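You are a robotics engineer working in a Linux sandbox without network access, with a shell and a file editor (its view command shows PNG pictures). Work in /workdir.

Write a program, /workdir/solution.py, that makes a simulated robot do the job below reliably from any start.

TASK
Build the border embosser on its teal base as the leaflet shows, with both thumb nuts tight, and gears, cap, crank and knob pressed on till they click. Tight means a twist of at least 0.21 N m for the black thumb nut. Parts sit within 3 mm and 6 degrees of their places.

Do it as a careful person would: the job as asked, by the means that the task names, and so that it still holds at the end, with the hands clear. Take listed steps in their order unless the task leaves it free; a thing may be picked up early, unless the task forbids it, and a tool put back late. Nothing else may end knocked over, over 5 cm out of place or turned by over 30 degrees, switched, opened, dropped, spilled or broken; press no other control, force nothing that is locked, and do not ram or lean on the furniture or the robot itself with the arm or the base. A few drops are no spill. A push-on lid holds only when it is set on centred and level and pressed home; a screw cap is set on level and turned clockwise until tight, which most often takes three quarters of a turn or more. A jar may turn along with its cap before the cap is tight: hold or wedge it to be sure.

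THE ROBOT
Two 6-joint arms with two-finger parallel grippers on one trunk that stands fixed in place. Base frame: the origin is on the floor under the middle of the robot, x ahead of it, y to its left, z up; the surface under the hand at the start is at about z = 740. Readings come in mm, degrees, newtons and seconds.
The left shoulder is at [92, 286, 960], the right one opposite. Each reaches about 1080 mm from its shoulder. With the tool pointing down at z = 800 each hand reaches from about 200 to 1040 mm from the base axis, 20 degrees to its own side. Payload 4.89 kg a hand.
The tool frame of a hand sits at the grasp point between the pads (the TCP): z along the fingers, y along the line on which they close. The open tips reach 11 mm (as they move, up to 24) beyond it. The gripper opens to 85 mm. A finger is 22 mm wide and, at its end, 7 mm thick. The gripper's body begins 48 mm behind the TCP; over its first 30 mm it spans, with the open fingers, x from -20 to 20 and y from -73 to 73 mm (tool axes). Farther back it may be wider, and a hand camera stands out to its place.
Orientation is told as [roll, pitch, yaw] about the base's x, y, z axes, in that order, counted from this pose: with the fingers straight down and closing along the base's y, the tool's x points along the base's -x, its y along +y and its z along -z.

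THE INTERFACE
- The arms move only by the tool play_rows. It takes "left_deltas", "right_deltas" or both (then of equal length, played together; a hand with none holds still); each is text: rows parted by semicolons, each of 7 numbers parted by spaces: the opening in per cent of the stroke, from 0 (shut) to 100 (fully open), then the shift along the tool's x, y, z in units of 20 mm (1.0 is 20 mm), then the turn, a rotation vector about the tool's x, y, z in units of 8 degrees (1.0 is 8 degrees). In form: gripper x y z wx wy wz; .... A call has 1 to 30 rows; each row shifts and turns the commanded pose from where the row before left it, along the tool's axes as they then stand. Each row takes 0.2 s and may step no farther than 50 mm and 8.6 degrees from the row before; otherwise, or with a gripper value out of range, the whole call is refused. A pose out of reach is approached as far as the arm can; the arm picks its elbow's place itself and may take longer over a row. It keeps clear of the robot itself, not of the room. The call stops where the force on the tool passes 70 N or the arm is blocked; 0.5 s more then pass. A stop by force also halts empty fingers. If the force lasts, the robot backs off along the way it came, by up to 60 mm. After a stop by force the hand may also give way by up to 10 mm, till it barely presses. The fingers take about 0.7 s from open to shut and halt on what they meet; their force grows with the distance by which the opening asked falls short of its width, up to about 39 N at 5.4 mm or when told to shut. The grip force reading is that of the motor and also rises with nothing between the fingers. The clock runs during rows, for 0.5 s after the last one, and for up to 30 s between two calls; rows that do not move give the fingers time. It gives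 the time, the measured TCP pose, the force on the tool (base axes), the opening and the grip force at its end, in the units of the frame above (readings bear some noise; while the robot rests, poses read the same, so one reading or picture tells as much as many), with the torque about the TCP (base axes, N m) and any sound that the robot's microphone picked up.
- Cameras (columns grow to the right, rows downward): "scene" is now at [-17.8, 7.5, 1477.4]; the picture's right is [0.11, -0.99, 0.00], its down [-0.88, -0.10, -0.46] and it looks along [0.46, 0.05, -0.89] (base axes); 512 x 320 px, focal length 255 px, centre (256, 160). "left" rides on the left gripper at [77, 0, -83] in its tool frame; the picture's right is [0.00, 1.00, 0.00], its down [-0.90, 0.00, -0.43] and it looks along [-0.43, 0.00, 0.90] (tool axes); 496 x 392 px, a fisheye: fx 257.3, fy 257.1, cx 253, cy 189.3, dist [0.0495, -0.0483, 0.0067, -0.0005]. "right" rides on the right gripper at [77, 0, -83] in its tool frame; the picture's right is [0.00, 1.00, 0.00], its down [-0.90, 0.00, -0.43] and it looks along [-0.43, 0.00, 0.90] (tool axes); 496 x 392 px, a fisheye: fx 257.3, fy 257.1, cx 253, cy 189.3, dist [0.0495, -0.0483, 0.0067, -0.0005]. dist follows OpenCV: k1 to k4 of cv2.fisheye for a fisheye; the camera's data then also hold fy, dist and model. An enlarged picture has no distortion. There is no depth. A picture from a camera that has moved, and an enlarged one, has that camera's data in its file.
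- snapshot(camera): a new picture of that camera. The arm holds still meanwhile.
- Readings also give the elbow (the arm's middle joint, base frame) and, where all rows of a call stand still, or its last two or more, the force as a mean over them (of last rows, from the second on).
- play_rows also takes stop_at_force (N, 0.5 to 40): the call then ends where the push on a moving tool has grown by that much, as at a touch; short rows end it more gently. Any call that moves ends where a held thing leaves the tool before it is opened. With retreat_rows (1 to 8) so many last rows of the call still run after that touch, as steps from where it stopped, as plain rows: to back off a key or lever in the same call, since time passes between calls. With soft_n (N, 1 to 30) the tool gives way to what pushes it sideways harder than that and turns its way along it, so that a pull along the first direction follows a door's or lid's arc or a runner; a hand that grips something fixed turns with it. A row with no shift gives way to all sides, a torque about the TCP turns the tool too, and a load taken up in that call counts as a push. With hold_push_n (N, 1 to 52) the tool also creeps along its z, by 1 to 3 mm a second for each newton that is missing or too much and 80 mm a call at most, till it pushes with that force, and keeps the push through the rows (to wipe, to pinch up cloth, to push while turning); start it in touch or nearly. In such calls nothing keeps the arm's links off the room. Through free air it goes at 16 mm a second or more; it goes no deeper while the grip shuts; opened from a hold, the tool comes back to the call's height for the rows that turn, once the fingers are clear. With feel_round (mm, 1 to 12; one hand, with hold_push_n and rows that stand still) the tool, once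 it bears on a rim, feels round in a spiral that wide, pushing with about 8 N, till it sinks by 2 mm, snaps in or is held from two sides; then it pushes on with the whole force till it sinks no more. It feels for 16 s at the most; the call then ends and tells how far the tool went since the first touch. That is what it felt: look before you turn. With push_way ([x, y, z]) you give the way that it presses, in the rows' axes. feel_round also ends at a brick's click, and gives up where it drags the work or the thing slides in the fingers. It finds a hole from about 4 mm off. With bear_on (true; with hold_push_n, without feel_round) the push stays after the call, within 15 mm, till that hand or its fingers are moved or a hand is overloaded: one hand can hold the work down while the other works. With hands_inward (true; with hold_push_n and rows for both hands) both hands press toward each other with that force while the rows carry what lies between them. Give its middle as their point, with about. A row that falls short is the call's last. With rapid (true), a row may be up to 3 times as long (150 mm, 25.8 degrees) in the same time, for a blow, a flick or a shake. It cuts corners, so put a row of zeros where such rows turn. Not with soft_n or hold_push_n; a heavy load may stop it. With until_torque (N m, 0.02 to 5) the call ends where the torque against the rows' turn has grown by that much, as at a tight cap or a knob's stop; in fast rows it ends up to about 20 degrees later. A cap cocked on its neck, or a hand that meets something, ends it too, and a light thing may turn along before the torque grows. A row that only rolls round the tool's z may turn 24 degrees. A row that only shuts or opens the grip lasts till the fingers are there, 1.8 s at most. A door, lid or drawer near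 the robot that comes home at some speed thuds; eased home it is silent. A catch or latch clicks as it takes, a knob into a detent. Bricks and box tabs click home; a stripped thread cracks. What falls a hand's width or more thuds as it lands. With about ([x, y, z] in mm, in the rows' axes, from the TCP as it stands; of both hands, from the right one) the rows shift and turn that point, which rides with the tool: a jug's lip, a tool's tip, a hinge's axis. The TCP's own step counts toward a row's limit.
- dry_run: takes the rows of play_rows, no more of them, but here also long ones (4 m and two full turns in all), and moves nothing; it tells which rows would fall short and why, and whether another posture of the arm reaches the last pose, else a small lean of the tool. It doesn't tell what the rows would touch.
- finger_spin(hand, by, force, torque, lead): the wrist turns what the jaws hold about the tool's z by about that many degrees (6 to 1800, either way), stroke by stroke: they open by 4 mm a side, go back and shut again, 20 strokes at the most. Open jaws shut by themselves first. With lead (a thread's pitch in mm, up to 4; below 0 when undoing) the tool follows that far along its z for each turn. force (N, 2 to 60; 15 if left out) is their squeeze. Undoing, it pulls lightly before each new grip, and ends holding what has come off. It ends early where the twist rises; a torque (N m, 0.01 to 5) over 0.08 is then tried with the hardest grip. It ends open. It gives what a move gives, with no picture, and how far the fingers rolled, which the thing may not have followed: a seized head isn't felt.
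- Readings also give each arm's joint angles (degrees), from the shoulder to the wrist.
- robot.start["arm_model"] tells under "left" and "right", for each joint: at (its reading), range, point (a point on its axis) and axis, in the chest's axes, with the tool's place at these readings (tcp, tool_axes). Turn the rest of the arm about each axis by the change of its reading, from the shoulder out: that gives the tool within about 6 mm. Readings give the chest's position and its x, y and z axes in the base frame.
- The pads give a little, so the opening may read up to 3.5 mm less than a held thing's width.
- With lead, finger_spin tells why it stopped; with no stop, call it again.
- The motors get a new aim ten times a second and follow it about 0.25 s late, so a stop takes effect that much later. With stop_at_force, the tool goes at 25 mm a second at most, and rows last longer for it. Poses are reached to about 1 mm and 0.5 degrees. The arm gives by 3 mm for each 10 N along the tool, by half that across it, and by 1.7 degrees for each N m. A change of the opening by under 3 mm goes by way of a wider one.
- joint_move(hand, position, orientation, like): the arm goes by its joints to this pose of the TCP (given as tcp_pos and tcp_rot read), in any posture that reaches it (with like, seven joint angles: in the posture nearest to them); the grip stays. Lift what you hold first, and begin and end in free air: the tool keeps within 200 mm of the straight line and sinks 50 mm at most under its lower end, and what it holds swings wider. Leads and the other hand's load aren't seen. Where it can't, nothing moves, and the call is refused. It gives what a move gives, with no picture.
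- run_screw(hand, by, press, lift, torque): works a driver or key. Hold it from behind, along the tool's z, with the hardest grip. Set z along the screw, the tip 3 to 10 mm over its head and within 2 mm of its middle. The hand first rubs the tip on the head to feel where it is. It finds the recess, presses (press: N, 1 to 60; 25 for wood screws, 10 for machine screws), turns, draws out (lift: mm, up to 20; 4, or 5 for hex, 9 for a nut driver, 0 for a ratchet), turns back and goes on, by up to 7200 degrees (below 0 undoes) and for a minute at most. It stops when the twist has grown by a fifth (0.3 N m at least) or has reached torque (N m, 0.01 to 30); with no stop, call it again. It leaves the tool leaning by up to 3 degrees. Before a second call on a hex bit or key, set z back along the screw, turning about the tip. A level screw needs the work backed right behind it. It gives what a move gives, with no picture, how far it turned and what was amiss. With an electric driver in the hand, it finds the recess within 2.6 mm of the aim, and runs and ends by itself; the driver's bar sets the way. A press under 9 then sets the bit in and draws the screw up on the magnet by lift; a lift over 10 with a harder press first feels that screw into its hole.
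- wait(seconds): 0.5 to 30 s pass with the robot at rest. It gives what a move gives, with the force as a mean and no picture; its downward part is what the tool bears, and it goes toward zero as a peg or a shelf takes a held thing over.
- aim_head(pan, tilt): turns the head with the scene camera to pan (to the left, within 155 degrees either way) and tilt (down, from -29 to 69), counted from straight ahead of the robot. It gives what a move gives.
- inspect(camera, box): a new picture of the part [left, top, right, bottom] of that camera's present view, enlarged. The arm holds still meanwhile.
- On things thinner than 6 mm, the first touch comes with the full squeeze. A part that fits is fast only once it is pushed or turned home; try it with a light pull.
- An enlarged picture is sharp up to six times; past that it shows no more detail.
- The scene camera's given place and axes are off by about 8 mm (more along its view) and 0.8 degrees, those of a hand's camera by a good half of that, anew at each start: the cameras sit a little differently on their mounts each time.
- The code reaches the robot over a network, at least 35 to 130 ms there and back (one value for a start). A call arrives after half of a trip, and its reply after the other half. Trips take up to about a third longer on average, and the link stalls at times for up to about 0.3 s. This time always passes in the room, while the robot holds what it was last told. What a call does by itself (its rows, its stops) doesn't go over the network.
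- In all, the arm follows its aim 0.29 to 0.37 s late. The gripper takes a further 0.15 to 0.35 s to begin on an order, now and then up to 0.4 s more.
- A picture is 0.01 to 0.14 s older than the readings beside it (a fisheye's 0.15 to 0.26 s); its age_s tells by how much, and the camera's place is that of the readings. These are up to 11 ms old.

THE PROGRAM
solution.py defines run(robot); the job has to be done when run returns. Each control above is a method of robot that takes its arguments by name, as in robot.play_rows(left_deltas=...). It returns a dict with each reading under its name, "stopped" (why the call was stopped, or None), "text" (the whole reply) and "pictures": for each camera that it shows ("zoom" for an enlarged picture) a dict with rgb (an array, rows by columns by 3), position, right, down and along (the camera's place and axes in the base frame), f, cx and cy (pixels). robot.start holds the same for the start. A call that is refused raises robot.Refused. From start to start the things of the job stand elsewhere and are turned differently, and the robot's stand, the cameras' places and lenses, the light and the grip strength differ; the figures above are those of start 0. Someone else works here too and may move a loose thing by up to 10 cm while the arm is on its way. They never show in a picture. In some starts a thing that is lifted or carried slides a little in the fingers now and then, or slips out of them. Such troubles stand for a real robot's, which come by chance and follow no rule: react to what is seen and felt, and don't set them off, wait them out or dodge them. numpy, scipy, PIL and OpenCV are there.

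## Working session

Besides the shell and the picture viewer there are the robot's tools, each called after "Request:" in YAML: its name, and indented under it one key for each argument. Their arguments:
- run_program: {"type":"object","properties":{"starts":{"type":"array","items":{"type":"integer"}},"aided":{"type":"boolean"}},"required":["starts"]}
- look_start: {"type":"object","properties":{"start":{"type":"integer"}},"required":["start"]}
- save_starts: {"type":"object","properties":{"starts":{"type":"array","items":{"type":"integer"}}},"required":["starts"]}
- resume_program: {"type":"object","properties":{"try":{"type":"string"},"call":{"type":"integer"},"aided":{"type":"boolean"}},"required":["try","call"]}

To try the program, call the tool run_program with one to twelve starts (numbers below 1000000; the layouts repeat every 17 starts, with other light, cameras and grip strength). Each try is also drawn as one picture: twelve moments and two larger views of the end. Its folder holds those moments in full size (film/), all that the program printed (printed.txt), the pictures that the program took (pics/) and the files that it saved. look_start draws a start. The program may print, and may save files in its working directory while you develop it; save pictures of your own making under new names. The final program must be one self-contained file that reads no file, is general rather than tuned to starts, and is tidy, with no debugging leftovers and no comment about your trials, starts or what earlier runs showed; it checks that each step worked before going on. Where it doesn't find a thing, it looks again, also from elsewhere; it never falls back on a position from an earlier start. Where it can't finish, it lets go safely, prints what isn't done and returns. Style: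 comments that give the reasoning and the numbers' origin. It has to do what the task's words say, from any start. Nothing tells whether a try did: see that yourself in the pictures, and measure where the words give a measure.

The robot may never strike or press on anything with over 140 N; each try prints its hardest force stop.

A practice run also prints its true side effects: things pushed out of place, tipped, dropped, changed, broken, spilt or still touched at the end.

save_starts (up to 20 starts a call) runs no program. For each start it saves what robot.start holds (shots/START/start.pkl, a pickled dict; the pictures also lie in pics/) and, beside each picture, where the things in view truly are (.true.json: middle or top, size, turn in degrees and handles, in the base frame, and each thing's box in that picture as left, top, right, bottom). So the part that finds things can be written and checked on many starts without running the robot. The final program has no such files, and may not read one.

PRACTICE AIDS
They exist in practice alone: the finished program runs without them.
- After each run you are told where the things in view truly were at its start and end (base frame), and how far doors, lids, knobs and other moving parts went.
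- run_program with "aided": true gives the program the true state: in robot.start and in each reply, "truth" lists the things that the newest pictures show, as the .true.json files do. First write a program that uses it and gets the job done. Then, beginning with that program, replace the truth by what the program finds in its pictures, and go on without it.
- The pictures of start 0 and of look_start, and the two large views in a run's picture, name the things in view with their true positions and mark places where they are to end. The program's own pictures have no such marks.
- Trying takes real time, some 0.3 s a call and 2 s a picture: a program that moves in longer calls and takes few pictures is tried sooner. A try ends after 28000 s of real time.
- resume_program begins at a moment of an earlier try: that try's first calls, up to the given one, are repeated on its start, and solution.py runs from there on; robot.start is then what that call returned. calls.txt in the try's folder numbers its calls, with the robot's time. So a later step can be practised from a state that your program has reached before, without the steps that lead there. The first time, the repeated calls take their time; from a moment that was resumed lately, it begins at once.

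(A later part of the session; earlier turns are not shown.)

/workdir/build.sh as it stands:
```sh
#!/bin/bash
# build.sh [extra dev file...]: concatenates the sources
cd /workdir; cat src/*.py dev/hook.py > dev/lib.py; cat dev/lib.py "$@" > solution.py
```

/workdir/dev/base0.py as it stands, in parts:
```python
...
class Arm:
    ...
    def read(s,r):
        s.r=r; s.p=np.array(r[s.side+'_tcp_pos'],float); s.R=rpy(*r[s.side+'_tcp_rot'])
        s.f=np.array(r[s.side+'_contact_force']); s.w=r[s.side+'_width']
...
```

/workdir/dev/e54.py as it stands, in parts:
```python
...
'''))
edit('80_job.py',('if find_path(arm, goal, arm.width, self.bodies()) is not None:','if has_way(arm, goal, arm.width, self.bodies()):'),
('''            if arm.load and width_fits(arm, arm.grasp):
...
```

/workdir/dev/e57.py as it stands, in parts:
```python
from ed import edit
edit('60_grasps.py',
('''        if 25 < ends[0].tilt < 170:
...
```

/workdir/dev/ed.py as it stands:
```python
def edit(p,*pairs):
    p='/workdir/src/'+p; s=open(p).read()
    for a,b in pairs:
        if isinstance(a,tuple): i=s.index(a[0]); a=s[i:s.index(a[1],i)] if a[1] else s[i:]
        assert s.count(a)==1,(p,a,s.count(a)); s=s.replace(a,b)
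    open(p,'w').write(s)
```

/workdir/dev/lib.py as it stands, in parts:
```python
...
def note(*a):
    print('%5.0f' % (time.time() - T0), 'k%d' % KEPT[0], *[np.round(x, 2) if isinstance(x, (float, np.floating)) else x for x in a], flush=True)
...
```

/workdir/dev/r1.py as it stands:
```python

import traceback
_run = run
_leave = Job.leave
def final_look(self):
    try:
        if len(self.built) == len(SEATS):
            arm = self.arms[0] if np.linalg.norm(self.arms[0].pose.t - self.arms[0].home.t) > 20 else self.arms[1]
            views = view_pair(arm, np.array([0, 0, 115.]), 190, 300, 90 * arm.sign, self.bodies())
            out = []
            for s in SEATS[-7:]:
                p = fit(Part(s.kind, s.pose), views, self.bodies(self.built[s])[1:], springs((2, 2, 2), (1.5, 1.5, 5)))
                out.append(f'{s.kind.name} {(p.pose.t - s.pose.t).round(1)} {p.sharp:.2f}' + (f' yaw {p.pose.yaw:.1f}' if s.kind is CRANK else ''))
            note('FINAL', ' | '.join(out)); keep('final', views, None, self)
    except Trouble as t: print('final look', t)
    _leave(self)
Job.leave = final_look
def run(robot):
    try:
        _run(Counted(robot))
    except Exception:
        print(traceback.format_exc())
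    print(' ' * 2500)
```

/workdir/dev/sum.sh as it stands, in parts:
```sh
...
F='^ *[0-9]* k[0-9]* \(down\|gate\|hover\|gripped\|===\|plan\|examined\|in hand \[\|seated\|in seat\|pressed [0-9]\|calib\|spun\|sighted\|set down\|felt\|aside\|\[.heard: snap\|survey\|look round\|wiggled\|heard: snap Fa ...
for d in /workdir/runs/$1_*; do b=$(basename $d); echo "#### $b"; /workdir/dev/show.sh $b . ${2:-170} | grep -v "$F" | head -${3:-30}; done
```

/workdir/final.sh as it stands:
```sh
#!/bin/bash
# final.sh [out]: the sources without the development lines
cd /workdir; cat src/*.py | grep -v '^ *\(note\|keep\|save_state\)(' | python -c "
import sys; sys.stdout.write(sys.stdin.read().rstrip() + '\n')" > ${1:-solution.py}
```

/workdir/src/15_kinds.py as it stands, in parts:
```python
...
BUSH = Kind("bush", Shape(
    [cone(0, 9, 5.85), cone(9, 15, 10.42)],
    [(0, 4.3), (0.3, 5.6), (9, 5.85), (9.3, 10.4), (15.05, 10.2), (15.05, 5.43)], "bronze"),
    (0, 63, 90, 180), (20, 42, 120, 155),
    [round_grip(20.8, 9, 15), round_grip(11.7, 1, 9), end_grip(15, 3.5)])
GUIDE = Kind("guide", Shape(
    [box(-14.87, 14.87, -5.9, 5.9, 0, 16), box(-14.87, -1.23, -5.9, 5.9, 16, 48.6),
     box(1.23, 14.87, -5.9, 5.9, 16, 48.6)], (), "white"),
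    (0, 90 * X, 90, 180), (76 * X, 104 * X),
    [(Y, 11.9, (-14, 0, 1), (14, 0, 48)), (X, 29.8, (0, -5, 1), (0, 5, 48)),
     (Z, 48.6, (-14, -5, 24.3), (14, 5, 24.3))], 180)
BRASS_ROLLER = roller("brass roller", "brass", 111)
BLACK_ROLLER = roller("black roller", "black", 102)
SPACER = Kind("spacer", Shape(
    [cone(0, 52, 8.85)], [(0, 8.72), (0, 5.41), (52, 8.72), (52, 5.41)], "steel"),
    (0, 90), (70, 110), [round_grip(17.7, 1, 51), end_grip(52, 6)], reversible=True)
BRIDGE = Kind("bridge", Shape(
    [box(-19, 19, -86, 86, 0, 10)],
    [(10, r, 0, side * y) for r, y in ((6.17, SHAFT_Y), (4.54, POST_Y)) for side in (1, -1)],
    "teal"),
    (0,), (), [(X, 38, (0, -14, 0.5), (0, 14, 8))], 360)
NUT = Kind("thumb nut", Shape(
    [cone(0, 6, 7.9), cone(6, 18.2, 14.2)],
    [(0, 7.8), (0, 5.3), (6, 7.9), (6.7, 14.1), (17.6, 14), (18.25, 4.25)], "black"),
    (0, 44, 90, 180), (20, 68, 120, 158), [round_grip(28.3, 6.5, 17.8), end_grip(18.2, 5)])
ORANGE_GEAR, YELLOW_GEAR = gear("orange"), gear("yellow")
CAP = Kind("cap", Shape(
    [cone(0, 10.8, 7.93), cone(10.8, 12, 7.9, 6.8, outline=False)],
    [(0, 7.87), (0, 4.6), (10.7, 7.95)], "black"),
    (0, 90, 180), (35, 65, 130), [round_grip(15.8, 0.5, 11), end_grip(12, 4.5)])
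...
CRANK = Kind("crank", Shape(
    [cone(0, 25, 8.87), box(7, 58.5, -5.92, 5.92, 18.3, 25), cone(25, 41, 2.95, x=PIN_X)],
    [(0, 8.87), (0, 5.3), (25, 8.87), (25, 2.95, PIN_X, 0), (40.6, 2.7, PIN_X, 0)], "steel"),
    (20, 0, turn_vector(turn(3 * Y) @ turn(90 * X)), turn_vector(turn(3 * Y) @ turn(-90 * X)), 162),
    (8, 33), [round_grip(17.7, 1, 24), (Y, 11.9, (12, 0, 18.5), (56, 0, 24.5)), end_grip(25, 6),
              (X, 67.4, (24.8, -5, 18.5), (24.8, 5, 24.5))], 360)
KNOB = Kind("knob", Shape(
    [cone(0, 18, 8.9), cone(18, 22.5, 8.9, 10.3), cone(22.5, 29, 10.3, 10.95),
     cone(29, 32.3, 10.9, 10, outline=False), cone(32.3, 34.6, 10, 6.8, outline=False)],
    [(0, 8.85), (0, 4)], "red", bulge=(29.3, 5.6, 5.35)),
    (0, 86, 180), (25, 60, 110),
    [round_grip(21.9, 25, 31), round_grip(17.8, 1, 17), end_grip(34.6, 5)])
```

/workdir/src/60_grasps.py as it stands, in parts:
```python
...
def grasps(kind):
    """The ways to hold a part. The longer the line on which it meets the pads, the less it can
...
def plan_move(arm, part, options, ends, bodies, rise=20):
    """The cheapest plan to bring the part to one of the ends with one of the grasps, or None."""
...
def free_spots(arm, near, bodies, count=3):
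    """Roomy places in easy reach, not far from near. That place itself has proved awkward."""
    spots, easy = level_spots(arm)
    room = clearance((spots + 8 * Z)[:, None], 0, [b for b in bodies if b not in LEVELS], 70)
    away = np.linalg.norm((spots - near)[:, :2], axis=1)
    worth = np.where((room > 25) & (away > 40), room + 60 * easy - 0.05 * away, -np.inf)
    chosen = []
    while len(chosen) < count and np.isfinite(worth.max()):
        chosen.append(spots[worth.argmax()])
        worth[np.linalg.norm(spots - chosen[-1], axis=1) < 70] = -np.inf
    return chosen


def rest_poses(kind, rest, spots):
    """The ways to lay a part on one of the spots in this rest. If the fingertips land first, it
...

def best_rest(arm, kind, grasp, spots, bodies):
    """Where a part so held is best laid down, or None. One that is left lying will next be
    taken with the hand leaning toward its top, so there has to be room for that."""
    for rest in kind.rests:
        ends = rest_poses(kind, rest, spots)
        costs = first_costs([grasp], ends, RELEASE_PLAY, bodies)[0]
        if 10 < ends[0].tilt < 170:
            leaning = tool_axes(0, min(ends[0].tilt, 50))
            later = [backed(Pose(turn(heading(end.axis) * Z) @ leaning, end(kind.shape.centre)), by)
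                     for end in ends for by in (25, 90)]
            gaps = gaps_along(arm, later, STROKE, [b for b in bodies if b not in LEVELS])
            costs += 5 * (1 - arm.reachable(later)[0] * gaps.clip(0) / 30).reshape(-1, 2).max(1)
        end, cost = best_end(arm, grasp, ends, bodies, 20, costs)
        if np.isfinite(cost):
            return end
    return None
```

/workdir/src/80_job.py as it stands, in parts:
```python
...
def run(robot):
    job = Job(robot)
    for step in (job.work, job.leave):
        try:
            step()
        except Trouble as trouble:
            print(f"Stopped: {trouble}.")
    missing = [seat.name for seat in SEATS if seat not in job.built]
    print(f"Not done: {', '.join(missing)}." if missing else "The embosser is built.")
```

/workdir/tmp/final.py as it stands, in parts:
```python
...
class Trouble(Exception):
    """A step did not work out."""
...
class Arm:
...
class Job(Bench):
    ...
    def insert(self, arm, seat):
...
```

```bash
cd /workdir/dev && cat > /tmp/e.py <<'E'
import sys; sys.path.insert(0,'/workdir/dev')
from ed import edit
edit('60_grasps.py',
('''def best_rest(arm, kind''','''def plan_rest(arm, part, rest, bodies):
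    """The cheapest plan to lay the part on a free spot in this rest, or None."""
    ends = rest_poses(part.kind, rest, free_spots(arm, part.centre, bodies))
    return plan_move(arm, part, grasps(part.kind), ends, bodies)


def best_rest(arm, kind'''),
('''    chosen = []
''','''    if not np.isfinite(worth.max()):
        raise Trouble(f"the {arm.side} hand has no free spot to lay a part on")
    chosen = []
'''))
s=open('/workdir/dev/hook.py').read()
s+='''KINDS = [BUSH, GUIDE, BRASS_ROLLER, BLACK_ROLLER, SPACER, BRIDGE, NUT, ORANGE_GEAR, YELLOW_GEAR, CAP, CRANK, KNOB]
_look = Arm.look
def _look2(self, *a):
    v = _look(self, *a); v.side, v.width = self.side, self.width
    return v
Arm.look = _look2
'''
open('/workdir/dev/hook.py','w').write(s)
E
python /tmp/e.py; cd /workdir; ./build.sh dev/r1.py; ./final.sh tmp/final.py; python -m py_compile tmp/final.py; awk 'length>100{print FILENAME":"FNR": "$0}' tmp/final.py; python dev/lint.py tmp/final.py x | head -30; cat src/10_shapes.py src/15_kinds.py
```

```text
unused local step in outline_samples
unused local colour in __init__
unused local x0 in __init__
unused local y0 in __init__
unused local x1 in __init__
unused local y1 in __init__
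unused local k in genexpr
unused local picture in given_axes
unused local thin in edge_distance
unused local angle in edge_distance
unused local shrink in hides
unused local views in search
unused local others in search
unused local parts in search_aloft
unused local labels in blobs
unused local pale in find_parts
unused local side in hand_balls
unused local y in hand_balls
unused local z in hand_balls
unused local grip in rows
unused local target in view_pair
unused local size in view_pair
unused local distance in view_pair
unused local yaw in view_pair
unused local bodies in view_pair
unused local R in alike
unused local aside in first_costs
unused local deep in first_costs
unused local group in hand_costs
unused local way in hand_costs
# ---------------------------------------------------------------------------------------------
# Shapes. The dimensions are those of the kit, measured in close views from several sides.
# ---------------------------------------------------------------------------------------------

def line_samples(a, b, step):
    """Points and tangents along a line; the ends are left out, for corners are blurred."""
    a, b = np.asarray(a, float), np.asarray(b, float)
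    n = max(2, round(np.linalg.norm(b - a) / step))
    return a + (b - a) * ((np.arange(n) + 0.5) / n)[:, None], np.tile(unit(b - a), (n, 1))


def ring_samples(x, y, z, r, step):
    n = max(10, round(2 * np.pi * r / step))
    a = np.arange(n) * 2 * np.pi / n
    return (np.stack([x + r * np.cos(a), y + r * np.sin(a), z + 0 * a], 1),
            np.stack([-np.sin(a), np.cos(a), 0 * a], 1))


def outline_samples(corners, step):
    return joined([line_samples(a, b, step) for a, b in zip(corners, corners[1:] + corners[:1])])


def rectangle(x0, x1, y0, y1, z):
    return [(x0, y0, z), (x1, y0, z), (x1, y1, z), (x0, y1, z)]


def joined(samples):
    return tuple(np.concatenate(part) for part in zip(*samples))


def cone(z0, z1, r0, r1=None, x=0.0, y=0.0, colour=None, outline=True):
    return dict(round=True, lo=(x, y, z0), hi=(x, y, z1), r0=r0, r1=r0 if r1 is None else r1,
                colour=colour, outline=outline)


def box(x0, x1, y0, y1, z0, z1, colour=None, outline=True):
    return dict(round=False, lo=(x0, y0, z0), hi=(x1, y1, z1), r0=0, r1=0,
                colour=colour, outline=outline)


class Shape:
    """A union of boxes and of cones along z, with the edges that a camera can see on it.

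    rings: round creases, as z, radius and, if they are off the axis, x and y.
    bulge: a rounded rim, as z and radius of the ring that is its middle, and its own radius.
    """

    def __init__(self, solids, rings=(), colour=None, step=1.6, bulge=None):
        self.solids, self.step, self.bulge = solids, step, bulge
        self.round = np.array([s["round"] for s in solids])
        lo, hi = (np.array([s[k] for s in solids], float) for k in ("lo", "hi"))
        self.mid, self.half = (lo + hi) / 2, (hi - lo) / 2
        self.r = np.array([(s["r0"] + s["r1"]) / 2 for s in solids])
        self.colours = [s["colour"] or colour for s in solids]
        edges, hull = [], []
        for ring in rings:
            z, r, x, y = (*ring, 0, 0)[:4]
            edges.append(ring_samples(x, y, z, r, step))
        for s in solids:
            (x0, y0, z0), (x1, y1, z1) = s["lo"], s["hi"]
            if s["round"]:
                hull += [ring_samples(x0, y0, z, r, r / 4)[0]
                         for z, r in ((z0, s["r0"]), (z1, s["r1"]))]
                continue
            faces = [rectangle(x0, x1, y0, y1, z) for z in (z0, z1)]
            hull += faces
            if s["outline"]:
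                edges += [outline_samples(face, step) for face in faces]
                edges += [line_samples(a, b, step) for a, b in zip(*faces)]
        self.fixed_edges = joined(edges) if edges else (np.zeros((0, 3)), np.zeros((0, 3)))
        self.hull = np.concatenate(hull)
        self.centre = (self.hull.min(0) + self.hull.max(0)) / 2
        self.reach = np.linalg.norm(self.hull - self.centre, axis=1).max()
        self.height = self.hull[:, 2].max()
        self.cell = 1 + self.reach / 14
        self.core = np.concatenate([self.mid + share * self.half * Z for share in (-0.6, 0, 0.6)])

    @cached_property
    def skin(self):
        """Points on the outside, close enough that no peg passes between them."""
        return np.concatenate([self.hull, self.fixed_edges[0][::3]] + [
            self.edges(self.centre + 300 * way)[0][::3] for way in (X, Y, X + Y, X - Y)])

    def distance(self, points):
        """How far each point lies outside the shape (negative inside)."""
        d = np.abs(points[:, None] - self.mid) - self.half
        radial = np.hypot(d[..., 0], d[..., 1]) - self.r
        d[..., 0] = np.where(self.round, radial, d[..., 0])
        d[..., 1] = np.where(self.round, -1e3, d[..., 1])
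        outside = np.sqrt((np.maximum(d, 0) ** 2).sum(2))
        return (outside + np.minimum(d.max(2), 0)).min(1)

    def hits(self, eye, points, shrink=0.0):
        """For each solid, where the ray from eye through each point enters it, as a share of
        the way to that point; infinite where it misses."""
        way = (points - eye)[:, None]
        way = np.where(np.abs(way) < 1e-9, 1e-9, way)
        start, half = eye - self.mid, self.half - shrink
        a, b = (-half - start) / way, (half - start) / way
        near, far = np.minimum(a, b), np.maximum(a, b)
        square = (way[..., :2] ** 2).sum(2)
        closest = -(way[..., :2] * start[:, :2]).sum(2) / square
        spread = closest ** 2 - ((start[:, :2] ** 2).sum(1) - (self.r - shrink) ** 2) / square
        root = np.sqrt(np.maximum(spread, 0))
        enter = np.maximum(np.where(self.round, closest - root, near[..., :2].max(2)), near[..., 2])
        leave = np.minimum(np.where(self.round, closest + root, far[..., :2].min(2)), far[..., 2])
        return np.where((enter < leave) & (leave > 0), enter, np.inf)

    def hides(self, eye, points, shrink=0.4):
        return self.hits(eye, points, shrink).min(1) < 1

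    def edges(self, eye):
        """The creases and the outlines of round sides that are seen from eye."""
        found = [self.fixed_edges]
        for s in self.solids:
            if not (s["round"] and s["outline"]):
                continue
            (x, y, z0), z1, r0, r1 = s["lo"], s["hi"][2], s["r0"], s["r1"]
            r_at_eye = r0 + (r1 - r0) * (eye[2] - z0) / (z1 - z0)
            cosine = r_at_eye / max(np.hypot(eye[0] - x, eye[1] - y), 1e-6)
            if abs(cosine) >= 1:
                continue
            for side in (1, -1):
                a = np.arctan2(eye[1] - y, eye[0] - x) + side * np.arccos(cosine)
                c, n = np.cos(a), np.sin(a)
                found.append(line_samples((x + r0 * c, y + r0 * n, z0),
                                          (x + r1 * c, y + r1 * n, z1), self.step))
        if self.bulge:
            z, r, rim = self.bulge
            ring, tangents = ring_samples(0, 0, z, r, self.step * r / (r + rim))
            out = np.cross(tangents, Z)
            # The outline runs where the rim's normal is square to the line of sight.
            across, up = ((eye - ring) * out).sum(1), eye[2] - z
            for side in (1, -1):
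                a = np.arctan2(up, across) + side * np.arccos(rim / np.hypot(across, up).clip(rim))
                points = ring + rim * (np.cos(a)[:, None] * out + np.sin(a)[:, None] * Z)
                outer = (np.cos(a) > 0) & (np.sin(a) > -0.4)
                found.append((points[outer], tangents[outer]))
        points, tangents = joined(found)
        seen = ~self.hides(eye, points)
        return points[seen], tangents[seen]


BOARD_TOP, BASE_TOP = 11.0, 27.0
BOARD = (-185.0, 75.0, -320.0, 320.0)
TABLE = (-244.0, 555.0, -650.0, 650.0)
BASE = (-60.0, 48.0, -90.0, 90.0)
SHELF_X, SHELF_Z = 275.0, 630.0  # the front and the underside of the shelf on the far wall
BRIDGE_START = Pose(t=(-130, 0, 19))  # on its two rests on the board
SHAFT_Y, POST_Y, SLOT_X = 16.0, 70.0, 33.0
POST_TOP = 101.0

# The flat marks on the base's top by which the cameras are calibrated.
BASE_MARKS = joined(
    [outline_samples(rectangle(*BASE, BASE_TOP), 9),
     outline_samples([(-57, -12.1, BASE_TOP), (-57, 12.1, BASE_TOP), (-42.8, 0, BASE_TOP)], 4)]
    + [ring_samples(0, side * SHAFT_Y, BASE_TOP, 6.2, 2) for side in (1, -1)]
    + [outline_samples(rectangle(x - 6.37, x + 6.37, -15.37, 15.37, BASE_TOP), 4)
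       for x in (SLOT_X, -SLOT_X)])


class Body:
    """A shape at a place."""

    def __init__(self, shape, pose=None):
        self.shape, self.pose = shape, pose or Pose()

    @property
    def centre(self):
        return self.pose(self.shape.centre)

    def hides(self, eye, points, shrink=0.4):
        return self.shape.hides(self.pose.local(eye), self.pose.local(points), shrink)


def fixtures():
    """The table, the board with its pegs and holders, and the base with its posts."""
    on = BOARD_TOP
    bodies = [Body(Shape([box(*TABLE, -30, 0)], step=4)),
              Body(Shape([box(*BOARD, 0, on)], step=3)),
              Body(Shape([box(*BASE, on, BASE_TOP)], step=3))]
    small = [box(-151, -131, -266.6, -259, on, 27), cone(on, 21, 3.4, x=-141.2, y=-214.4),
             cone(on, 18, 3.4, x=-141.2, y=203)]
    for side in (1, -1):
        small += [cone(BASE_TOP, POST_TOP, 4, y=side * POST_Y),
                  cone(on, 27, 3.4, x=35.2, y=side * 135.4),
                  cone(on, 18.5, 3.4, x=-141.2, y=side * 135.4),
                  cone(on, 19, 3, x=-53, y=side * 271.5),
                  box(19.2, 51.2, side * 203.3 - 16, side * 203.3 + 16, on, 27),
                  box(24.6, 45.8, side * 271.5 - 20, side * 271.5 + 20, on, 19),
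                  box(-155, -105, side * 43.8 - 5, side * 43.8 + 5, on, 19)]
    for s in small:
        rings = [(z, s["r0"], *s["lo"][:2]) for z in (s["lo"][2], s["hi"][2])] if s["round"] else []
        bodies.append(Body(Shape([s], rings)))
    return bodies


# The leaflet leans back by 31 degrees; its stand fills the room behind it.
LEAFLET = Body(Shape([box(0, 160, -215, 215, 0, 311)], step=4), Pose(turn(31 * Y), (121, 0, 0)))
FIXTURES = fixtures() + [LEAFLET]


class Kind:
    """A sort of part. Its origin is the middle of its underside as it sits in the embosser.

    rests: the tilts from upright (about y, or a rotation vector) in which it lies on a level,
        in the order in which they are preferred for laying it down.
    leans: further tilts that it may have against an edge or on another part.
    grips: where the pads can hold it: the axis along which they close (None if it is round
        there), its width, and two corners of the area midway between the faces that they meet.
    period: the turn about z after which it looks the same; 0 if it is round.
    """

    def __init__(self, name, shape, rests, leans, grips, period=0, reversible=False):
        self.name, self.shape, self.grips = name, shape, grips
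        self.period, self.reversible = period, reversible
        self.rests, self.leans = ([turn(a if np.ndim(a) else a * Y) for a in tilts]
                                  for tilts in (rests, leans))
        self.colour = next((c for c in shape.colours if c != "steel"), "steel")
        areas = np.where(shape.round, np.pi * shape.r ** 2, 4 * shape.half[:, :2].prod(1))
        self.balance = np.average(shape.mid, 0, areas * shape.half[:, 2])

    @cached_property
    def orientations(self):
        """Each rest and lean at enough turns about the vertical that no edge is 3 mm off."""
        found = []
        for R in self.rests + self.leans:
            sweep = self.shape.reach * (1 if self.period else np.hypot(*R[:2, 2]))
            span = 180 if self.reversible or self.period == 180 and abs(R[2, 2]) > 0.99 else 360
            steps = max(1, round(np.radians(span) * min(sweep, max(32, 0.6 * sweep)) / 5.5))
            found += [turn(span * k / steps * Z) @ R for k in range(steps)]
        return found


def round_grip(width, z0, z1):
    return None, width, (0, 0, z0), (0, 0, z1)


def end_grip(length, half):
    return Z, length, (-half, -half, length / 2), (half, half, length / 2)


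def roller(name, colour, length):
    shape = Shape([cone(0, 13, 3.87), cone(13, 58, 15.55, colour=colour), cone(58, length, 3.87)],
                  [(0.7, 3.8), (13.7, 15.3), (57.6, 15.3), (58, 3.87), (length - 1.1, 3.8)],
                  "steel")
    return Kind(name, shape, (90, 0), (78, 103),
                [round_grip(7.7, 59, length - 1), round_grip(31.1, 14, 57)])


def gear(colour):
    # The solid reaches to the teeth's tips; the rings follow their roots, the hub and the bore.
    shape = Shape([cone(1.5, 8.5, 17.6, outline=False), cone(0, 10, 14.2, outline=False),
                   cone(10, 16, 8.82)],
                  [(0, 14.2), (10, 14.2), (10, 8.9), (15.9, 8.85), (15.7, 4.2), (0, 5.3)], colour)
    return Kind(f"{colour} gear", shape, (0, 90, 147, 180), (18, 36, 60, 165),
                [round_grip(17.6, 10, 16), round_grip(34.6, 2, 8), end_grip(16, 6)])


BUSH = Kind("bush", Shape(
    [cone(0, 9, 5.85), cone(9, 15, 10.42)],
    [(0, 4.3), (0.3, 5.6), (9, 5.85), (9.3, 10.4), (15.05, 10.2), (15.05, 5.43)], "bronze"),
    (0, 63, 90, 180), (20, 42, 120, 155),
    [round_grip(20.8, 9, 15), round_grip(11.7, 1, 9), end_grip(15, 3.5)])
GUIDE = Kind("guide", Shape(
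    [box(-14.87, 14.87, -5.9, 5.9, 0, 16), box(-14.87, -1.23, -5.9, 5.9, 16, 48.6),
     box(1.23, 14.87, -5.9, 5.9, 16, 48.6)], (), "white"),
    (0, 90 * X, 90, 180), (76 * X, 104 * X),
    [(Y, 11.9, (-14, 0, 1), (14, 0, 48)), (X, 29.8, (0, -5, 1), (0, 5, 48)),
     (Z, 48.6, (-14, -5, 24.3), (14, 5, 24.3))], 180)
BRASS_ROLLER = roller("brass roller", "brass", 111)
BLACK_ROLLER = roller("black roller", "black", 102)
SPACER = Kind("spacer", Shape(
    [cone(0, 52, 8.85)], [(0, 8.72), (0, 5.41), (52, 8.72), (52, 5.41)], "steel"),
    (0, 90), (70, 110), [round_grip(17.7, 1, 51), end_grip(52, 6)], reversible=True)
BRIDGE = Kind("bridge", Shape(
    [box(-19, 19, -86, 86, 0, 10)],
    [(10, r, 0, side * y) for r, y in ((6.17, SHAFT_Y), (4.54, POST_Y)) for side in (1, -1)],
    "teal"),
    (0,), (), [(X, 38, (0, -14, 0.5), (0, 14, 8))], 360)
NUT = Kind("thumb nut", Shape(
    [cone(0, 6, 7.9), cone(6, 18.2, 14.2)],
    [(0, 7.8), (0, 5.3), (6, 7.9), (6.7, 14.1), (17.6, 14), (18.25, 4.25)], "black"),
    (0, 44, 90, 180), (20, 68, 120, 158), [round_grip(28.3, 6.5, 17.8), end_grip(18.2, 5)])
ORANGE_GEAR, YELLOW_GEAR = gear("orange"), gear("yellow")
CAP = Kind("cap", Shape(
    [cone(0, 10.8, 7.93), cone(10.8, 12, 7.9, 6.8, outline=False)],
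    [(0, 7.87), (0, 4.6), (10.7, 7.95)], "black"),
    (0, 90, 180), (35, 65, 130), [round_grip(15.8, 0.5, 11), end_grip(12, 4.5)])
PIN_X = 52.0
CRANK = Kind("crank", Shape(
    [cone(0, 25, 8.87), box(7, 58.5, -5.92, 5.92, 18.3, 25), cone(25, 41, 2.95, x=PIN_X)],
    [(0, 8.87), (0, 5.3), (25, 8.87), (25, 2.95, PIN_X, 0), (40.6, 2.7, PIN_X, 0)], "steel"),
    (20, 0, turn_vector(turn(3 * Y) @ turn(90 * X)), turn_vector(turn(3 * Y) @ turn(-90 * X)), 162),
    (8, 33), [round_grip(17.7, 1, 24), (Y, 11.9, (12, 0, 18.5), (56, 0, 24.5)), end_grip(25, 6),
              (X, 67.4, (24.8, -5, 18.5), (24.8, 5, 24.5))], 360)
KNOB = Kind("knob", Shape(
    [cone(0, 18, 8.9), cone(18, 22.5, 8.9, 10.3), cone(22.5, 29, 10.3, 10.95),
     cone(29, 32.3, 10.9, 10, outline=False), cone(32.3, 34.6, 10, 6.8, outline=False)],
    [(0, 8.85), (0, 4)], "red", bulge=(29.3, 5.6, 5.35)),
    (0, 86, 180), (25, 60, 110),
    [round_grip(21.9, 25, 31), round_grip(17.8, 1, 17), end_grip(34.6, 5)])
```

```bash
cd /workdir/dev && cat > /tmp/e.py <<'E'
import sys; sys.path.insert(0,'/workdir/dev')
from ed import edit
edit('80_job.py',
('''    for step in (job.work, job.leave):
        try:
            step()
        except Trouble as trouble:
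            print(f"Stopped: {trouble}.")
''','''    # Whatever ends the work, the hands are still emptied and drawn back.
    for step in (job.work, job.leave):
        try:
            step()
        except Exception as trouble:
            print(f"Stopped: {trouble}.")
            note(__import__("traceback").format_exc())
'''))
E
python /tmp/e.py; cd /workdir; ./build.sh dev/r1.py; export OMP_NUM_THREADS=1; (timeout 500 python dev/t15.py 17 22 2>&1 | tail -12 | cut -c1-200) & (timeout 500 python dev/t20.py 19 24 2>&1 | tail -12 | cut -c1-200); wait
```

```text
19 51s ASIDE spacer r t90 w17.7 z16.8 s45 p5 c4.2 ->t0 | spacer r t0 w17.7 z13.8 s0 p5 c1.3 | bush r t7 w20.8 z10.5 s0 p5 c3.8
24 38s ASIDE guide l t90 w29.8 z-15.8 s90 p5 c1.6 ->t90 | ASIDE guide l t90 w29.8 z12.8 s45 p5 c4.1 ->t0 | guide l t0 w11.9 z24.4 s0 p5 c1.0 | ASIDE bush l t63 w20.8 z6.5 s45 p5 c3.5 ->t0 | bush l t0 
17 17 64s ['crank t5 s183 0.68 1.00 0.80'] EXTRA ['cap t0 s51 0.83 0.99 0.86 [-219.  101.    6.]'] ['bush e1.9 tilt 0/10 s109 0.84 0.94']
22 17 53s ['crank t90 s174 0.66 0.99 0.73'] EXTRA [] []
```

Request:
run_program:
  starts: [124,125,126,127,128,129,132,133]

```text
start 124: the program ran to its end; ended at 1785 s after 874 calls; force stops 0; side effects: none; picture: runs/028_start124/film.png
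truly, at the start (base frame, mm): bronze bush middle [193.0, -52.0, 747.0], turned 119.0 degrees; bronze bush middle [513.0, -62.0, 747.0], turned 131.0 degrees; bronze bush middle [193.0, 141.0, 747.0], turned -175.0 degrees; bronze bush middle [440.0, -181.0, 758.0], turned 12.0 degrees; brass pattern roller middle [379.0, 326.0, 795.0], turned -84.0 degrees; black pressure roller middle [407.0, -299.0, 766.0], turned -22.0 degrees; white strip guide middle [430.0, 237.0, 775.0], turned -112.0 degrees; spacer tube middle [474.0, 335.0, 749.0], turned 7.0 degrees; white strip guide middle [513.0, -182.0, 764.0], turned 85.0 degrees; spacer tube middle [248.0, 53.0, 777.0], turned 12.0 degrees; teal bridge plate middle [297.0, -20.0, 764.0], turned -90.0 degrees; black thumb nut middle [482.0, 153.0, 760.0], turned 170.0 degrees; black thumb nut middle [210.0, -282.0, 749.0], turned -127.0 degrees; orange gear middle [388.0, -194.0, 759.0], turned -151.0 degrees; yellow gear middle [396.0, 119.0, 759.0], turned -159.0 degrees; black spindle cap middle [483.0, 220.0, 757.0], turned -105.0 degrees
truly, at the end (base frame, mm): bronze bush middle [427.0, -4.0, 827.0], turned 93.0 degrees; bronze bush middle [427.0, -36.0, 827.0], turned -169.0 degrees; bronze bush middle [427.0, -36.0, 765.0], turned 95.0 degrees; bronze bush middle [427.0, -4.0, 765.0], turned -26.0 degrees; brass pattern roller middle [427.0, -4.0, 814.0], turned -114.0 degrees; black pressure roller middle [427.0, -37.0, 810.0], turned 155.0 degrees; white strip guide middle [394.0, -20.0, 782.0], turned -90.0 degrees; spacer tube middle [427.0, -90.0, 793.0], turned -16.0 degrees; white strip guide middle [460.0, -20.0, 782.0], turned 90.0 degrees; spacer tube middle [427.0, 50.0, 793.0], turned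 28.0 degrees; teal bridge plate middle [426.0, -20.0, 824.0], turned -90.0 degrees; black thumb nut middle [427.0, -90.0, 838.0], turned 129.0 degrees; black thumb nut middle [427.0, 50.0, 838.0], turned 171.0 degrees; orange gear middle [427.0, -4.0, 844.0], turned -122.0 degrees; yellow gear middle [427.0, -37.0, 844.0], turned 156.0 degrees; black spindle cap middle [427.0, -37.0, 858.0], turned -75.0 degrees

start 125: the program ran to its end; ended at 1540 s after 784 calls; force stops 0; side effects: none; picture: runs/028_start125/film.png
truly, at the start (base frame, mm): bronze bush middle [285.0, 23.0, 748.0], turned -162.0 degrees; bronze bush middle [305.0, -255.0, 758.0], turned 57.0 degrees; bronze bush middle [367.0, 131.0, 758.0], turned 46.0 degrees; bronze bush middle [470.0, -187.0, 758.0], turned 18.0 degrees; brass pattern roller middle [558.0, -61.0, 795.0], turned 82.0 degrees; black pressure roller middle [523.0, -453.0, 755.0], turned -178.0 degrees; white strip guide middle [404.0, 217.0, 775.0], turned 6.0 degrees; spacer tube middle [562.0, 42.0, 766.0], turned -12.0 degrees; white strip guide middle [530.0, -194.0, 775.0], turned 39.0 degrees; spacer tube middle [247.0, -343.0, 766.0], turned -86.0 degrees; teal bridge plate middle [347.0, -70.0, 764.0], turned -90.0 degrees; black thumb nut middle [464.0, -262.0, 760.0], turned 103.0 degrees; black thumb nut middle [577.0, -316.0, 749.0], turned -143.0 degrees; orange gear middle [380.0, -396.0, 756.0], turned 20.0 degrees; yellow gear middle [479.0, 116.0, 759.0], turned 131.0 degrees; black spindle cap middle [293.0, 183.0, 757.0], turned 178.0 degrees
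truly, at the end (base frame, mm): bronze bush middle [477.0, -86.0, 827.0], turned 137.0 degrees; bronze bush middle [477.0, -86.0, 765.0], turned 131.0 degrees; bronze bush middle [476.0, -54.0, 765.0], turned 23.0 degrees; bronze bush middle [477.0, -54.0, 827.0], turned -44.0 degrees; brass pattern roller middle [477.0, -53.0, 814.0], turned 98.0 degrees; black pressure roller middle [477.0, -86.0, 810.0], turned -46.0 degrees; white strip guide middle [444.0, -70.0, 782.0], turned -90.0 degrees; spacer tube middle [476.0, 0.0, 793.0], turned -27.0 degrees; white strip guide middle [510.0, -70.0, 782.0], turned 90.0 degrees; spacer tube middle [477.0, -140.0, 793.0], turned -10.0 degrees; teal bridge plate middle [477.0, -70.0, 824.0], turned -90.0 degrees; black thumb nut middle [477.0, -140.0, 838.0], turned 66.0 degrees; black thumb nut middle [476.0, 0.0, 838.0], turned -166.0 degrees; orange gear middle [477.0, -53.0, 844.0], turned 144.0 degrees; yellow gear middle [477.0, -86.0, 844.0], turned 23.0 degrees; black spindle cap middle [477.0, -86.0, 858.0], turned 147.0 degrees

start 126: the program ran to its end; ended at 1868 s after 970 calls; force stops 0; side effects: none; picture: runs/028_start126/film.png
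truly, at the start (base frame, mm): bronze bush middle [251.0, 36.0, 747.0], turned 105.0 degrees; bronze bush middle [273.0, 118.0, 747.0], turned -24.0 degrees; bronze bush middle [561.0, 296.0, 748.0], turned -26.0 degrees; bronze bush middle [406.0, -324.0, 747.0], turned -175.0 degrees; brass pattern roller middle [496.0, 154.0, 806.0], turned 143.0 degrees; black pressure roller middle [251.0, -193.0, 791.0], turned 113.0 degrees; white strip guide middle [413.0, 380.0, 764.0], turned 123.0 degrees; spacer tube middle [379.0, 324.0, 777.0], turned 76.0 degrees; white strip guide middle [253.0, 2.0, 746.0], turned -102.0 degrees; spacer tube middle [550.0, -134.0, 777.0], turned -36.0 degrees; teal bridge plate middle [347.0, 30.0, 764.0], turned -90.0 degrees; black thumb nut middle [274.0, 219.0, 754.0], turned 88.0 degrees; black thumb nut middle [562.0, 79.0, 751.0], turned -56.0 degrees; orange gear middle [253.0, -99.0, 748.0], turned -145.0 degrees; yellow gear middle [335.0, 387.0, 748.0], turned -85.0 degrees; black spindle cap middle [455.0, 265.0, 757.0], turned 172.0 degrees
truly, at the end (base frame, mm): bronze bush middle [477.0, 14.0, 827.0], turned -62.0 degrees; brass pattern roller middle [476.0, 46.0, 814.0], turned 89.0 degrees; black pressure roller middle [477.0, 14.0, 810.0], turned 158.0 degrees; white strip guide middle [509.0, 30.0, 782.0], turned 90.0 degrees; spacer tube middle [476.0, -40.0, 793.0], turned 20.0 degrees; white strip guide middle [443.0, 30.0, 782.0], turned 90.0 degrees; spacer tube middle [476.0, 100.0, 793.0], turned -5.0 degrees; teal bridge plate middle [476.0, 31.0, 824.0], turned -90.0 degrees; black thumb nut middle [477.0, -40.0, 838.0], turned -98.0 degrees; black thumb nut middle [476.0, 100.0, 838.0], turned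 -94.0 degrees; orange gear middle [476.0, 46.0, 844.0], turned -145.0 degrees; yellow gear middle [477.0, 14.0, 844.0], turned -68.0 degrees; black spindle cap middle [477.0, 14.0, 858.0], turned 143.0 degrees; silver crank middle [476.0, 22.0, 872.0], turned -90.0 degrees; red crank knob middle [476.0, -5.0, 894.0], turned 41.0 degrees

start 127: the program ran to its end; ended at 1595 s after 812 calls; force stops 0; side effects: none; picture: runs/028_start127/film.png
truly, at the start (base frame, mm): bronze bush middle [616.0, 174.0, 747.0], turned 34.0 degrees; bronze bush middle [551.0, -256.0, 747.0], turned 4.0 degrees; bronze bush middle [568.0, 430.0, 747.0], turned -111.0 degrees; bronze bush middle [446.0, -167.0, 758.0], turned 89.0 degrees; brass pattern roller middle [427.0, 250.0, 806.0], turned -7.0 degrees; black pressure roller middle [612.0, -34.0, 791.0], turned -154.0 degrees; white strip guide middle [353.0, 195.0, 775.0], turned -100.0 degrees; spacer tube middle [483.0, 258.0, 777.0], turned -100.0 degrees; white strip guide middle [509.0, -312.0, 746.0], turned -157.0 degrees; spacer tube middle [474.0, -274.0, 749.0], turned 166.0 degrees; teal bridge plate middle [397.0, 80.0, 764.0], turned -90.0 degrees; black thumb nut middle [318.0, 376.0, 749.0], turned -70.0 degrees; black thumb nut middle [323.0, -200.0, 749.0], turned -47.0 degrees; orange gear middle [332.0, 132.0, 755.0], turned -14.0 degrees; yellow gear middle [508.0, 207.0, 759.0], turned -96.0 degrees; black spindle cap middle [516.0, 397.0, 757.0], turned 162.0 degrees
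truly, at the end (base frame, mm): bronze bush middle [526.0, 64.0, 827.0], turned -19.0 degrees; bronze bush middle [526.0, 96.0, 827.0], turned -60.0 degrees; bronze bush middle [526.0, 96.0, 765.0], turned -153.0 degrees; bronze bush middle [526.0, 64.0, 765.0], turned 171.0 degrees; brass pattern roller middle [526.0, 96.0, 814.0], turned -23.0 degrees; black pressure roller middle [526.0, 64.0, 810.0], turned -100.0 degrees; white strip guide middle [559.0, 80.0, 782.0], turned -90.0 degrees; spacer tube middle [526.0, 149.0, 793.0], turned -145.0 degrees; white strip guide middle [493.0, 80.0, 782.0], turned -90.0 degrees; spacer tube middle [526.0, 10.0, 793.0], turned 160.0 degrees; teal bridge plate middle [526.0, 80.0, 824.0], turned -90.0 degrees; black thumb nut middle [526.0, 10.0, 838.0], turned -104.0 degrees; black thumb nut middle [526.0, 150.0, 838.0], turned -53.0 degrees; orange gear middle [526.0, 96.0, 844.0], turned -53.0 degrees; yellow gear middle [526.0, 64.0, 844.0], turned -136.0 degrees; black spindle cap middle [526.0, 64.0, 858.0], turned 118.0 degrees

start 128: the program ran to its end; ended at 32 s after 26 calls; force stops 0; side effects: none; picture: runs/028_start128/film.png
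truly, at the start (base frame, mm): bronze bush middle [297.0, -167.0, 747.0], turned 30.0 degrees; bronze bush middle [590.0, -290.0, 758.0], turned 176.0 degrees; bronze bush middle [350.0, -6.0, 758.0], turned 6.0 degrees; bronze bush middle [467.0, -221.0, 758.0], turned 146.0 degrees; brass pattern roller middle [328.0, 258.0, 795.0], turned 66.0 degrees; black pressure roller middle [614.0, 59.0, 791.0], turned 80.0 degrees; white strip guide middle [430.0, 188.0, 775.0], turned 94.0 degrees; spacer tube middle [627.0, 151.0, 758.0], turned -141.0 degrees; white strip guide middle [435.0, -301.0, 775.0], turned -42.0 degrees; spacer tube middle [631.0, -260.0, 749.0], turned 88.0 degrees; teal bridge plate middle [397.0, -20.0, 764.0], turned -90.0 degrees; black thumb nut middle [321.0, 182.0, 749.0], turned 12.0 degrees; black thumb nut middle [511.0, 133.0, 760.0], turned -121.0 degrees; orange gear middle [317.0, 48.0, 748.0], turned -125.0 degrees; yellow gear middle [538.0, 351.0, 748.0], turned -106.0 degrees; black spindle cap middle [444.0, 276.0, 757.0], turned 100.0 degrees
truly, at the end (base frame, mm): bronze bush middle [297.0, -167.0, 747.0], turned 30.0 degrees; bronze bush middle [590.0, -290.0, 758.0], turned 176.0 degrees; bronze bush middle [350.0, -6.0, 758.0], turned 6.0 degrees; bronze bush middle [467.0, -221.0, 758.0], turned 146.0 degrees; brass pattern roller middle [328.0, 258.0, 795.0], turned 66.0 degrees; black pressure roller middle [614.0, 59.0, 791.0], turned 80.0 degrees; white strip guide middle [430.0, 188.0, 775.0], turned 94.0 degrees; spacer tube middle [627.0, 151.0, 758.0], turned -141.0 degrees; white strip guide middle [435.0, -301.0, 775.0], turned -42.0 degrees; spacer tube middle [631.0, -260.0, 749.0], turned 88.0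 degrees; teal bridge plate middle [397.0, -20.0, 764.0], turned -90.0 degrees; black thumb nut middle [321.0, 182.0, 749.0], turned 12.0 degrees; black thumb nut middle [511.0, 133.0, 760.0], turned -121.0 degrees; orange gear middle [317.0, 48.0, 748.0], turned -125.0 degrees; yellow gear middle [538.0, 351.0, 748.0], turned -106.0 degrees; black spindle cap middle [444.0, 276.0, 757.0], turned 100.0 degrees

start 129: the program ran to its end; ended at 1329 s after 910 calls; force stops 0; side effects: mill bush3 on the floor; picture: runs/028_start129/film.png
truly, at the start (base frame, mm): bronze bush middle [578.0, 353.0, 747.0], turned -115.0 degrees; bronze bush middle [546.0, 50.0, 747.0], turned -2.0 degrees; bronze bush middle [545.0, 277.0, 747.0], turned -105.0 degrees; bronze bush middle [583.0, -242.0, 748.0], turned -144.0 degrees; brass pattern roller middle [673.0, 210.0, 806.0], turned -141.0 degrees; black pressure roller middle [667.0, -161.0, 802.0], turned -60.0 degrees; white strip guide middle [809.0, 197.0, 775.0], turned 180.0 degrees; spacer tube middle [565.0, 321.0, 749.0], turned 80.0 degrees; white strip guide middle [808.0, -310.0, 764.0], turned -127.0 degrees; spacer tube middle [565.0, -93.0, 749.0], turned 85.0 degrees; teal bridge plate middle [647.0, 30.0, 764.0], turned -90.0 degrees; black thumb nut middle [573.0, -4.0, 749.0], turned -48.0 degrees; black thumb nut middle [869.0, -112.0, 754.0], turned -90.0 degrees; orange gear middle [703.0, -268.0, 759.0], turned -6.0 degrees; yellow gear middle [747.0, 337.0, 759.0], turned 72.0 degrees; black spindle cap middle [679.0, 424.0, 746.0], turned 54.0 degrees
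truly, at the end (base frame, mm): bronze bush middle [777.0, 47.0, 827.0], turned -114.0 degrees; bronze bush middle [778.0, 14.0, 765.0], turned 55.0 degrees; bronze bush middle [777.0, 47.0, 765.0], turned -165.0 degrees; bronze bush middle [230.0, 87.0, 8.0], turned 129.0 degrees; brass pattern roller middle [777.0, 47.0, 814.0], turned -156.0 degrees; black pressure roller middle [778.0, 14.0, 810.0], turned 0.0 degrees; white strip guide middle [744.0, 31.0, 782.0], turned 91.0 degrees; spacer tube middle [778.0, -40.0, 793.0], turned 80.0 degrees; white strip guide middle [810.0, 31.0, 782.0], turned -90.0 degrees; spacer tube middle [777.0, 101.0, 793.0], turned 153.0 degrees; teal bridge plate middle [777.0, 31.0, 824.0], turned -90.0 degrees; black thumb nut middle [573.0, -4.0, 749.0], turned -48.0 degrees; black thumb nut middle [869.0, -112.0, 754.0], turned -90.0 degrees; orange gear middle [703.0, -268.0, 759.0], turned -6.0 degrees; yellow gear middle [747.0, 337.0, 759.0], turned 72.0 degrees; black spindle cap middle [679.0, 424.0, 746.0], turned 54.0 degrees

start 132: the program ran to its end; ended at 1571 s after 807 calls; force stops 0; side effects: none; picture: runs/028_start132/film.png
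truly, at the start (base frame, mm): bronze bush middle [258.0, -230.0, 758.0], turned -165.0 degrees; bronze bush middle [311.0, -203.0, 758.0], turned -147.0 degrees; bronze bush middle [239.0, 321.0, 747.0], turned 119.0 degrees; bronze bush middle [490.0, -220.0, 758.0], turned -142.0 degrees; brass pattern roller middle [387.0, 331.0, 795.0], turned 118.0 degrees; black pressure roller middle [401.0, -370.0, 791.0], turned 147.0 degrees; white strip guide middle [344.0, 260.0, 775.0], turned 66.0 degrees; spacer tube middle [482.0, 310.0, 766.0], turned 20.0 degrees; white strip guide middle [449.0, -180.0, 775.0], turned -165.0 degrees; spacer tube middle [500.0, 120.0, 777.0], turned 151.0 degrees; teal bridge plate middle [297.0, -20.0, 764.0], turned -90.0 degrees; black thumb nut middle [557.0, 225.0, 749.0], turned 164.0 degrees; black thumb nut middle [231.0, 118.0, 751.0], turned -4.0 degrees; orange gear middle [211.0, -112.0, 748.0], turned -37.0 degrees; yellow gear middle [212.0, 23.0, 748.0], turned -14.0 degrees; black spindle cap middle [291.0, 158.0, 757.0], turned 73.0 degrees
truly, at the end (base frame, mm): bronze bush middle [426.0, -4.0, 765.0], turned -112.0 degrees; bronze bush middle [426.0, -4.0, 827.0], turned -98.0 degrees; brass pattern roller middle [426.0, -3.0, 814.0], turned 70.0 degrees; black pressure roller middle [427.0, -36.0, 810.0], turned -128.0 degrees; white strip guide middle [393.0, -19.0, 782.0], turned 90.0 degrees; spacer tube middle [426.0, -90.0, 793.0], turned -25.0 degrees; white strip guide middle [460.0, -20.0, 782.0], turned -90.0 degrees; spacer tube middle [426.0, 50.0, 793.0], turned 137.0 degrees; teal bridge plate middle [426.0, -20.0, 824.0], turned -90.0 degrees; black thumb nut middle [427.0, 50.0, 838.0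], turned 133.0 degrees; black thumb nut middle [426.0, -90.0, 838.0], turned -105.0 degrees; orange gear middle [426.0, -3.0, 844.0], turned -25.0 degrees; yellow gear middle [427.0, -36.0, 844.0], turned -75.0 degrees; black spindle cap middle [427.0, -36.0, 858.0], turned 100.0 degrees; silver crank middle [426.0, -28.0, 872.0], turned -90.0 degrees; red crank knob middle [426.0, -55.0, 894.0], turned 157.0 degrees

start 133: the program ran to its end; ended at 1771 s after 873 calls; force stops 0; side effects: none; picture: runs/028_start133/film.png
truly, at the start (base frame, mm): bronze bush middle [312.0, -37.0, 747.0], turned -167.0 degrees; bronze bush middle [344.0, 36.0, 758.0], turned 40.0 degrees; bronze bush middle [610.0, 324.0, 747.0], turned 56.0 degrees; bronze bush middle [312.0, -130.0, 747.0], turned 12.0 degrees; brass pattern roller middle [308.0, 137.0, 795.0], turned 169.0 degrees; black pressure roller middle [502.0, -238.0, 802.0], turned -170.0 degrees; white strip guide middle [456.0, 288.0, 775.0], turned 115.0 degrees; spacer tube middle [404.0, 287.0, 777.0], turned -64.0 degrees; white strip guide middle [621.0, -190.0, 764.0], turned -100.0 degrees; spacer tube middle [614.0, -259.0, 766.0], turned 167.0 degrees; teal bridge plate middle [397.0, -20.0, 764.0], turned -90.0 degrees; black thumb nut middle [315.0, 286.0, 749.0], turned 30.0 degrees; black thumb nut middle [530.0, -176.0, 760.0], turned 136.0 degrees; orange gear middle [613.0, -124.0, 755.0], turned -164.0 degrees; yellow gear middle [480.0, 342.0, 748.0], turned 132.0 degrees; black spindle cap middle [426.0, 173.0, 757.0], turned -116.0 degrees
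truly, at the end (base frame, mm): bronze bush middle [527.0, -36.0, 765.0], turned 127.0 degrees; bronze bush middle [527.0, -4.0, 827.0], turned 42.0 degrees; bronze bush middle [527.0, -4.0, 765.0], turned -19.0 degrees; bronze bush middle [528.0, -36.0, 827.0], turned 13.0 degrees; brass pattern roller middle [527.0, -4.0, 814.0], turned 152.0 degrees; black pressure roller middle [527.0, -36.0, 810.0], turned -98.0 degrees; white strip guide middle [493.0, -20.0, 782.0], turned 90.0 degrees; spacer tube middle [526.0, 50.0, 793.0], turned -109.0 degrees; white strip guide middle [560.0, -20.0, 782.0], turned -90.0 degrees; spacer tube middle [527.0, -90.0, 793.0], turned -148.0 degrees; teal bridge plate middle [527.0, -20.0, 824.0], turned -90.0 degrees; black thumb nut middle [527.0, -90.0, 838.0], turned -28.0 degrees; black thumb nut middle [527.0, 50.0, 838.0], turned 47.0 degrees; orange gear middle [527.0, -4.0, 844.0], turned -129.0 degrees; yellow gear middle [527.0, -36.0, 844.0], turned 52.0 degrees; black spindle cap middle [527.0, -36.0, 858.0], turned -133.0 degrees
```

```bash
cd /workdir && cat runs/028_start128/printed.txt | cut -c1-200 | head -30; cat runs/028_start128/calls.txt | cut -c1-160 | head -40; ls runs/028_start128/pics; cat dev/show.sh
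```

```text
Stopped: the left camera could not be calibrated on the base.
   33 k0 Traceback (most recent call last):
  File "solution.py", line 2748, in run
    step()
    ~~~~^^
  File "solution.py", line 2728, in work
    self.get_bearings()
    ~~~~~~~~~~~~~~~~~^^
  File "solution.py", line 2089, in get_bearings
    calibrate(arm)
    ~~~~~~~~~^^^^^
  File "solution.py", line 1628, in calibrate
    raise Trouble(f"the {arm.side} camera could not be calibrated on the base")
<run_path>.Trouble: the left camera could not be calibrated on the base

Not done: left bush in the base, right bush in the base, far guide, near guide, brass roller, black roller, left spacer, right spacer, bridge, left bush in the bridge, right bush in the bridge, left t
                                                                                                                                                                                                        
1 0.5 s dry_run
2 2.0 s play_rows
3 2.1 s dry_run
4 4.2 s play_rows
5 4.3 s inspect
6 4.6 s dry_run
7 7.0 s play_rows
8 7.1 s inspect
9 7.3 s dry_run
10 9.8 s play_rows
11 9.9 s inspect
12 10.2 s dry_run
13 12.7 s play_rows
14 12.8 s inspect
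15 13.2 s dry_run
16 16.6 s play_rows
17 16.8 s inspect
18 17.0 s dry_run
19 20.1 s play_rows
20 20.2 s inspect
21 20.5 s dry_run
22 27.2 s play_rows
23 28.3 s play_rows
24 28.4 s inspect
25 28.7 s dry_run
26 31.8 s play_rows
000_left.json
000_left.png
000_right.json
000_right.png
000_scene.json
000_scene.png
005_zoom.json
005_zoom.png
009_zoom.json
009_zoom.png
012_zoom.json
012_zoom.png
016_zoom.json
016_zoom.png
019_zoom.json
019_zoom.png
023_zoom.json
023_zoom.png
028_zoom.json
028_zoom.png
#!/bin/bash
# show.sh run [from-pattern]
sed -n "/${2:-.}/,\$p" /workdir/runs/$1/printed.txt | sed -E 's/  +/ /g; s/\[ /[/g; s/ \]/]/g; s/stopped in row ([0-9]+) \([a-z]+ hand\): /STOP\1 /; s/the force on the tool changed by as much as was asked/force/; s/; the commanded pose now lies on the row.s line, as far along as the tool got//; s/; the commanded pose is now the measured one/ (rebased)/; s/(left|right) joints allow a turn about the tool.s z of: \[[^]]*\]//' | cut -c1-${3:-230} | grep -v '^ *$'
```

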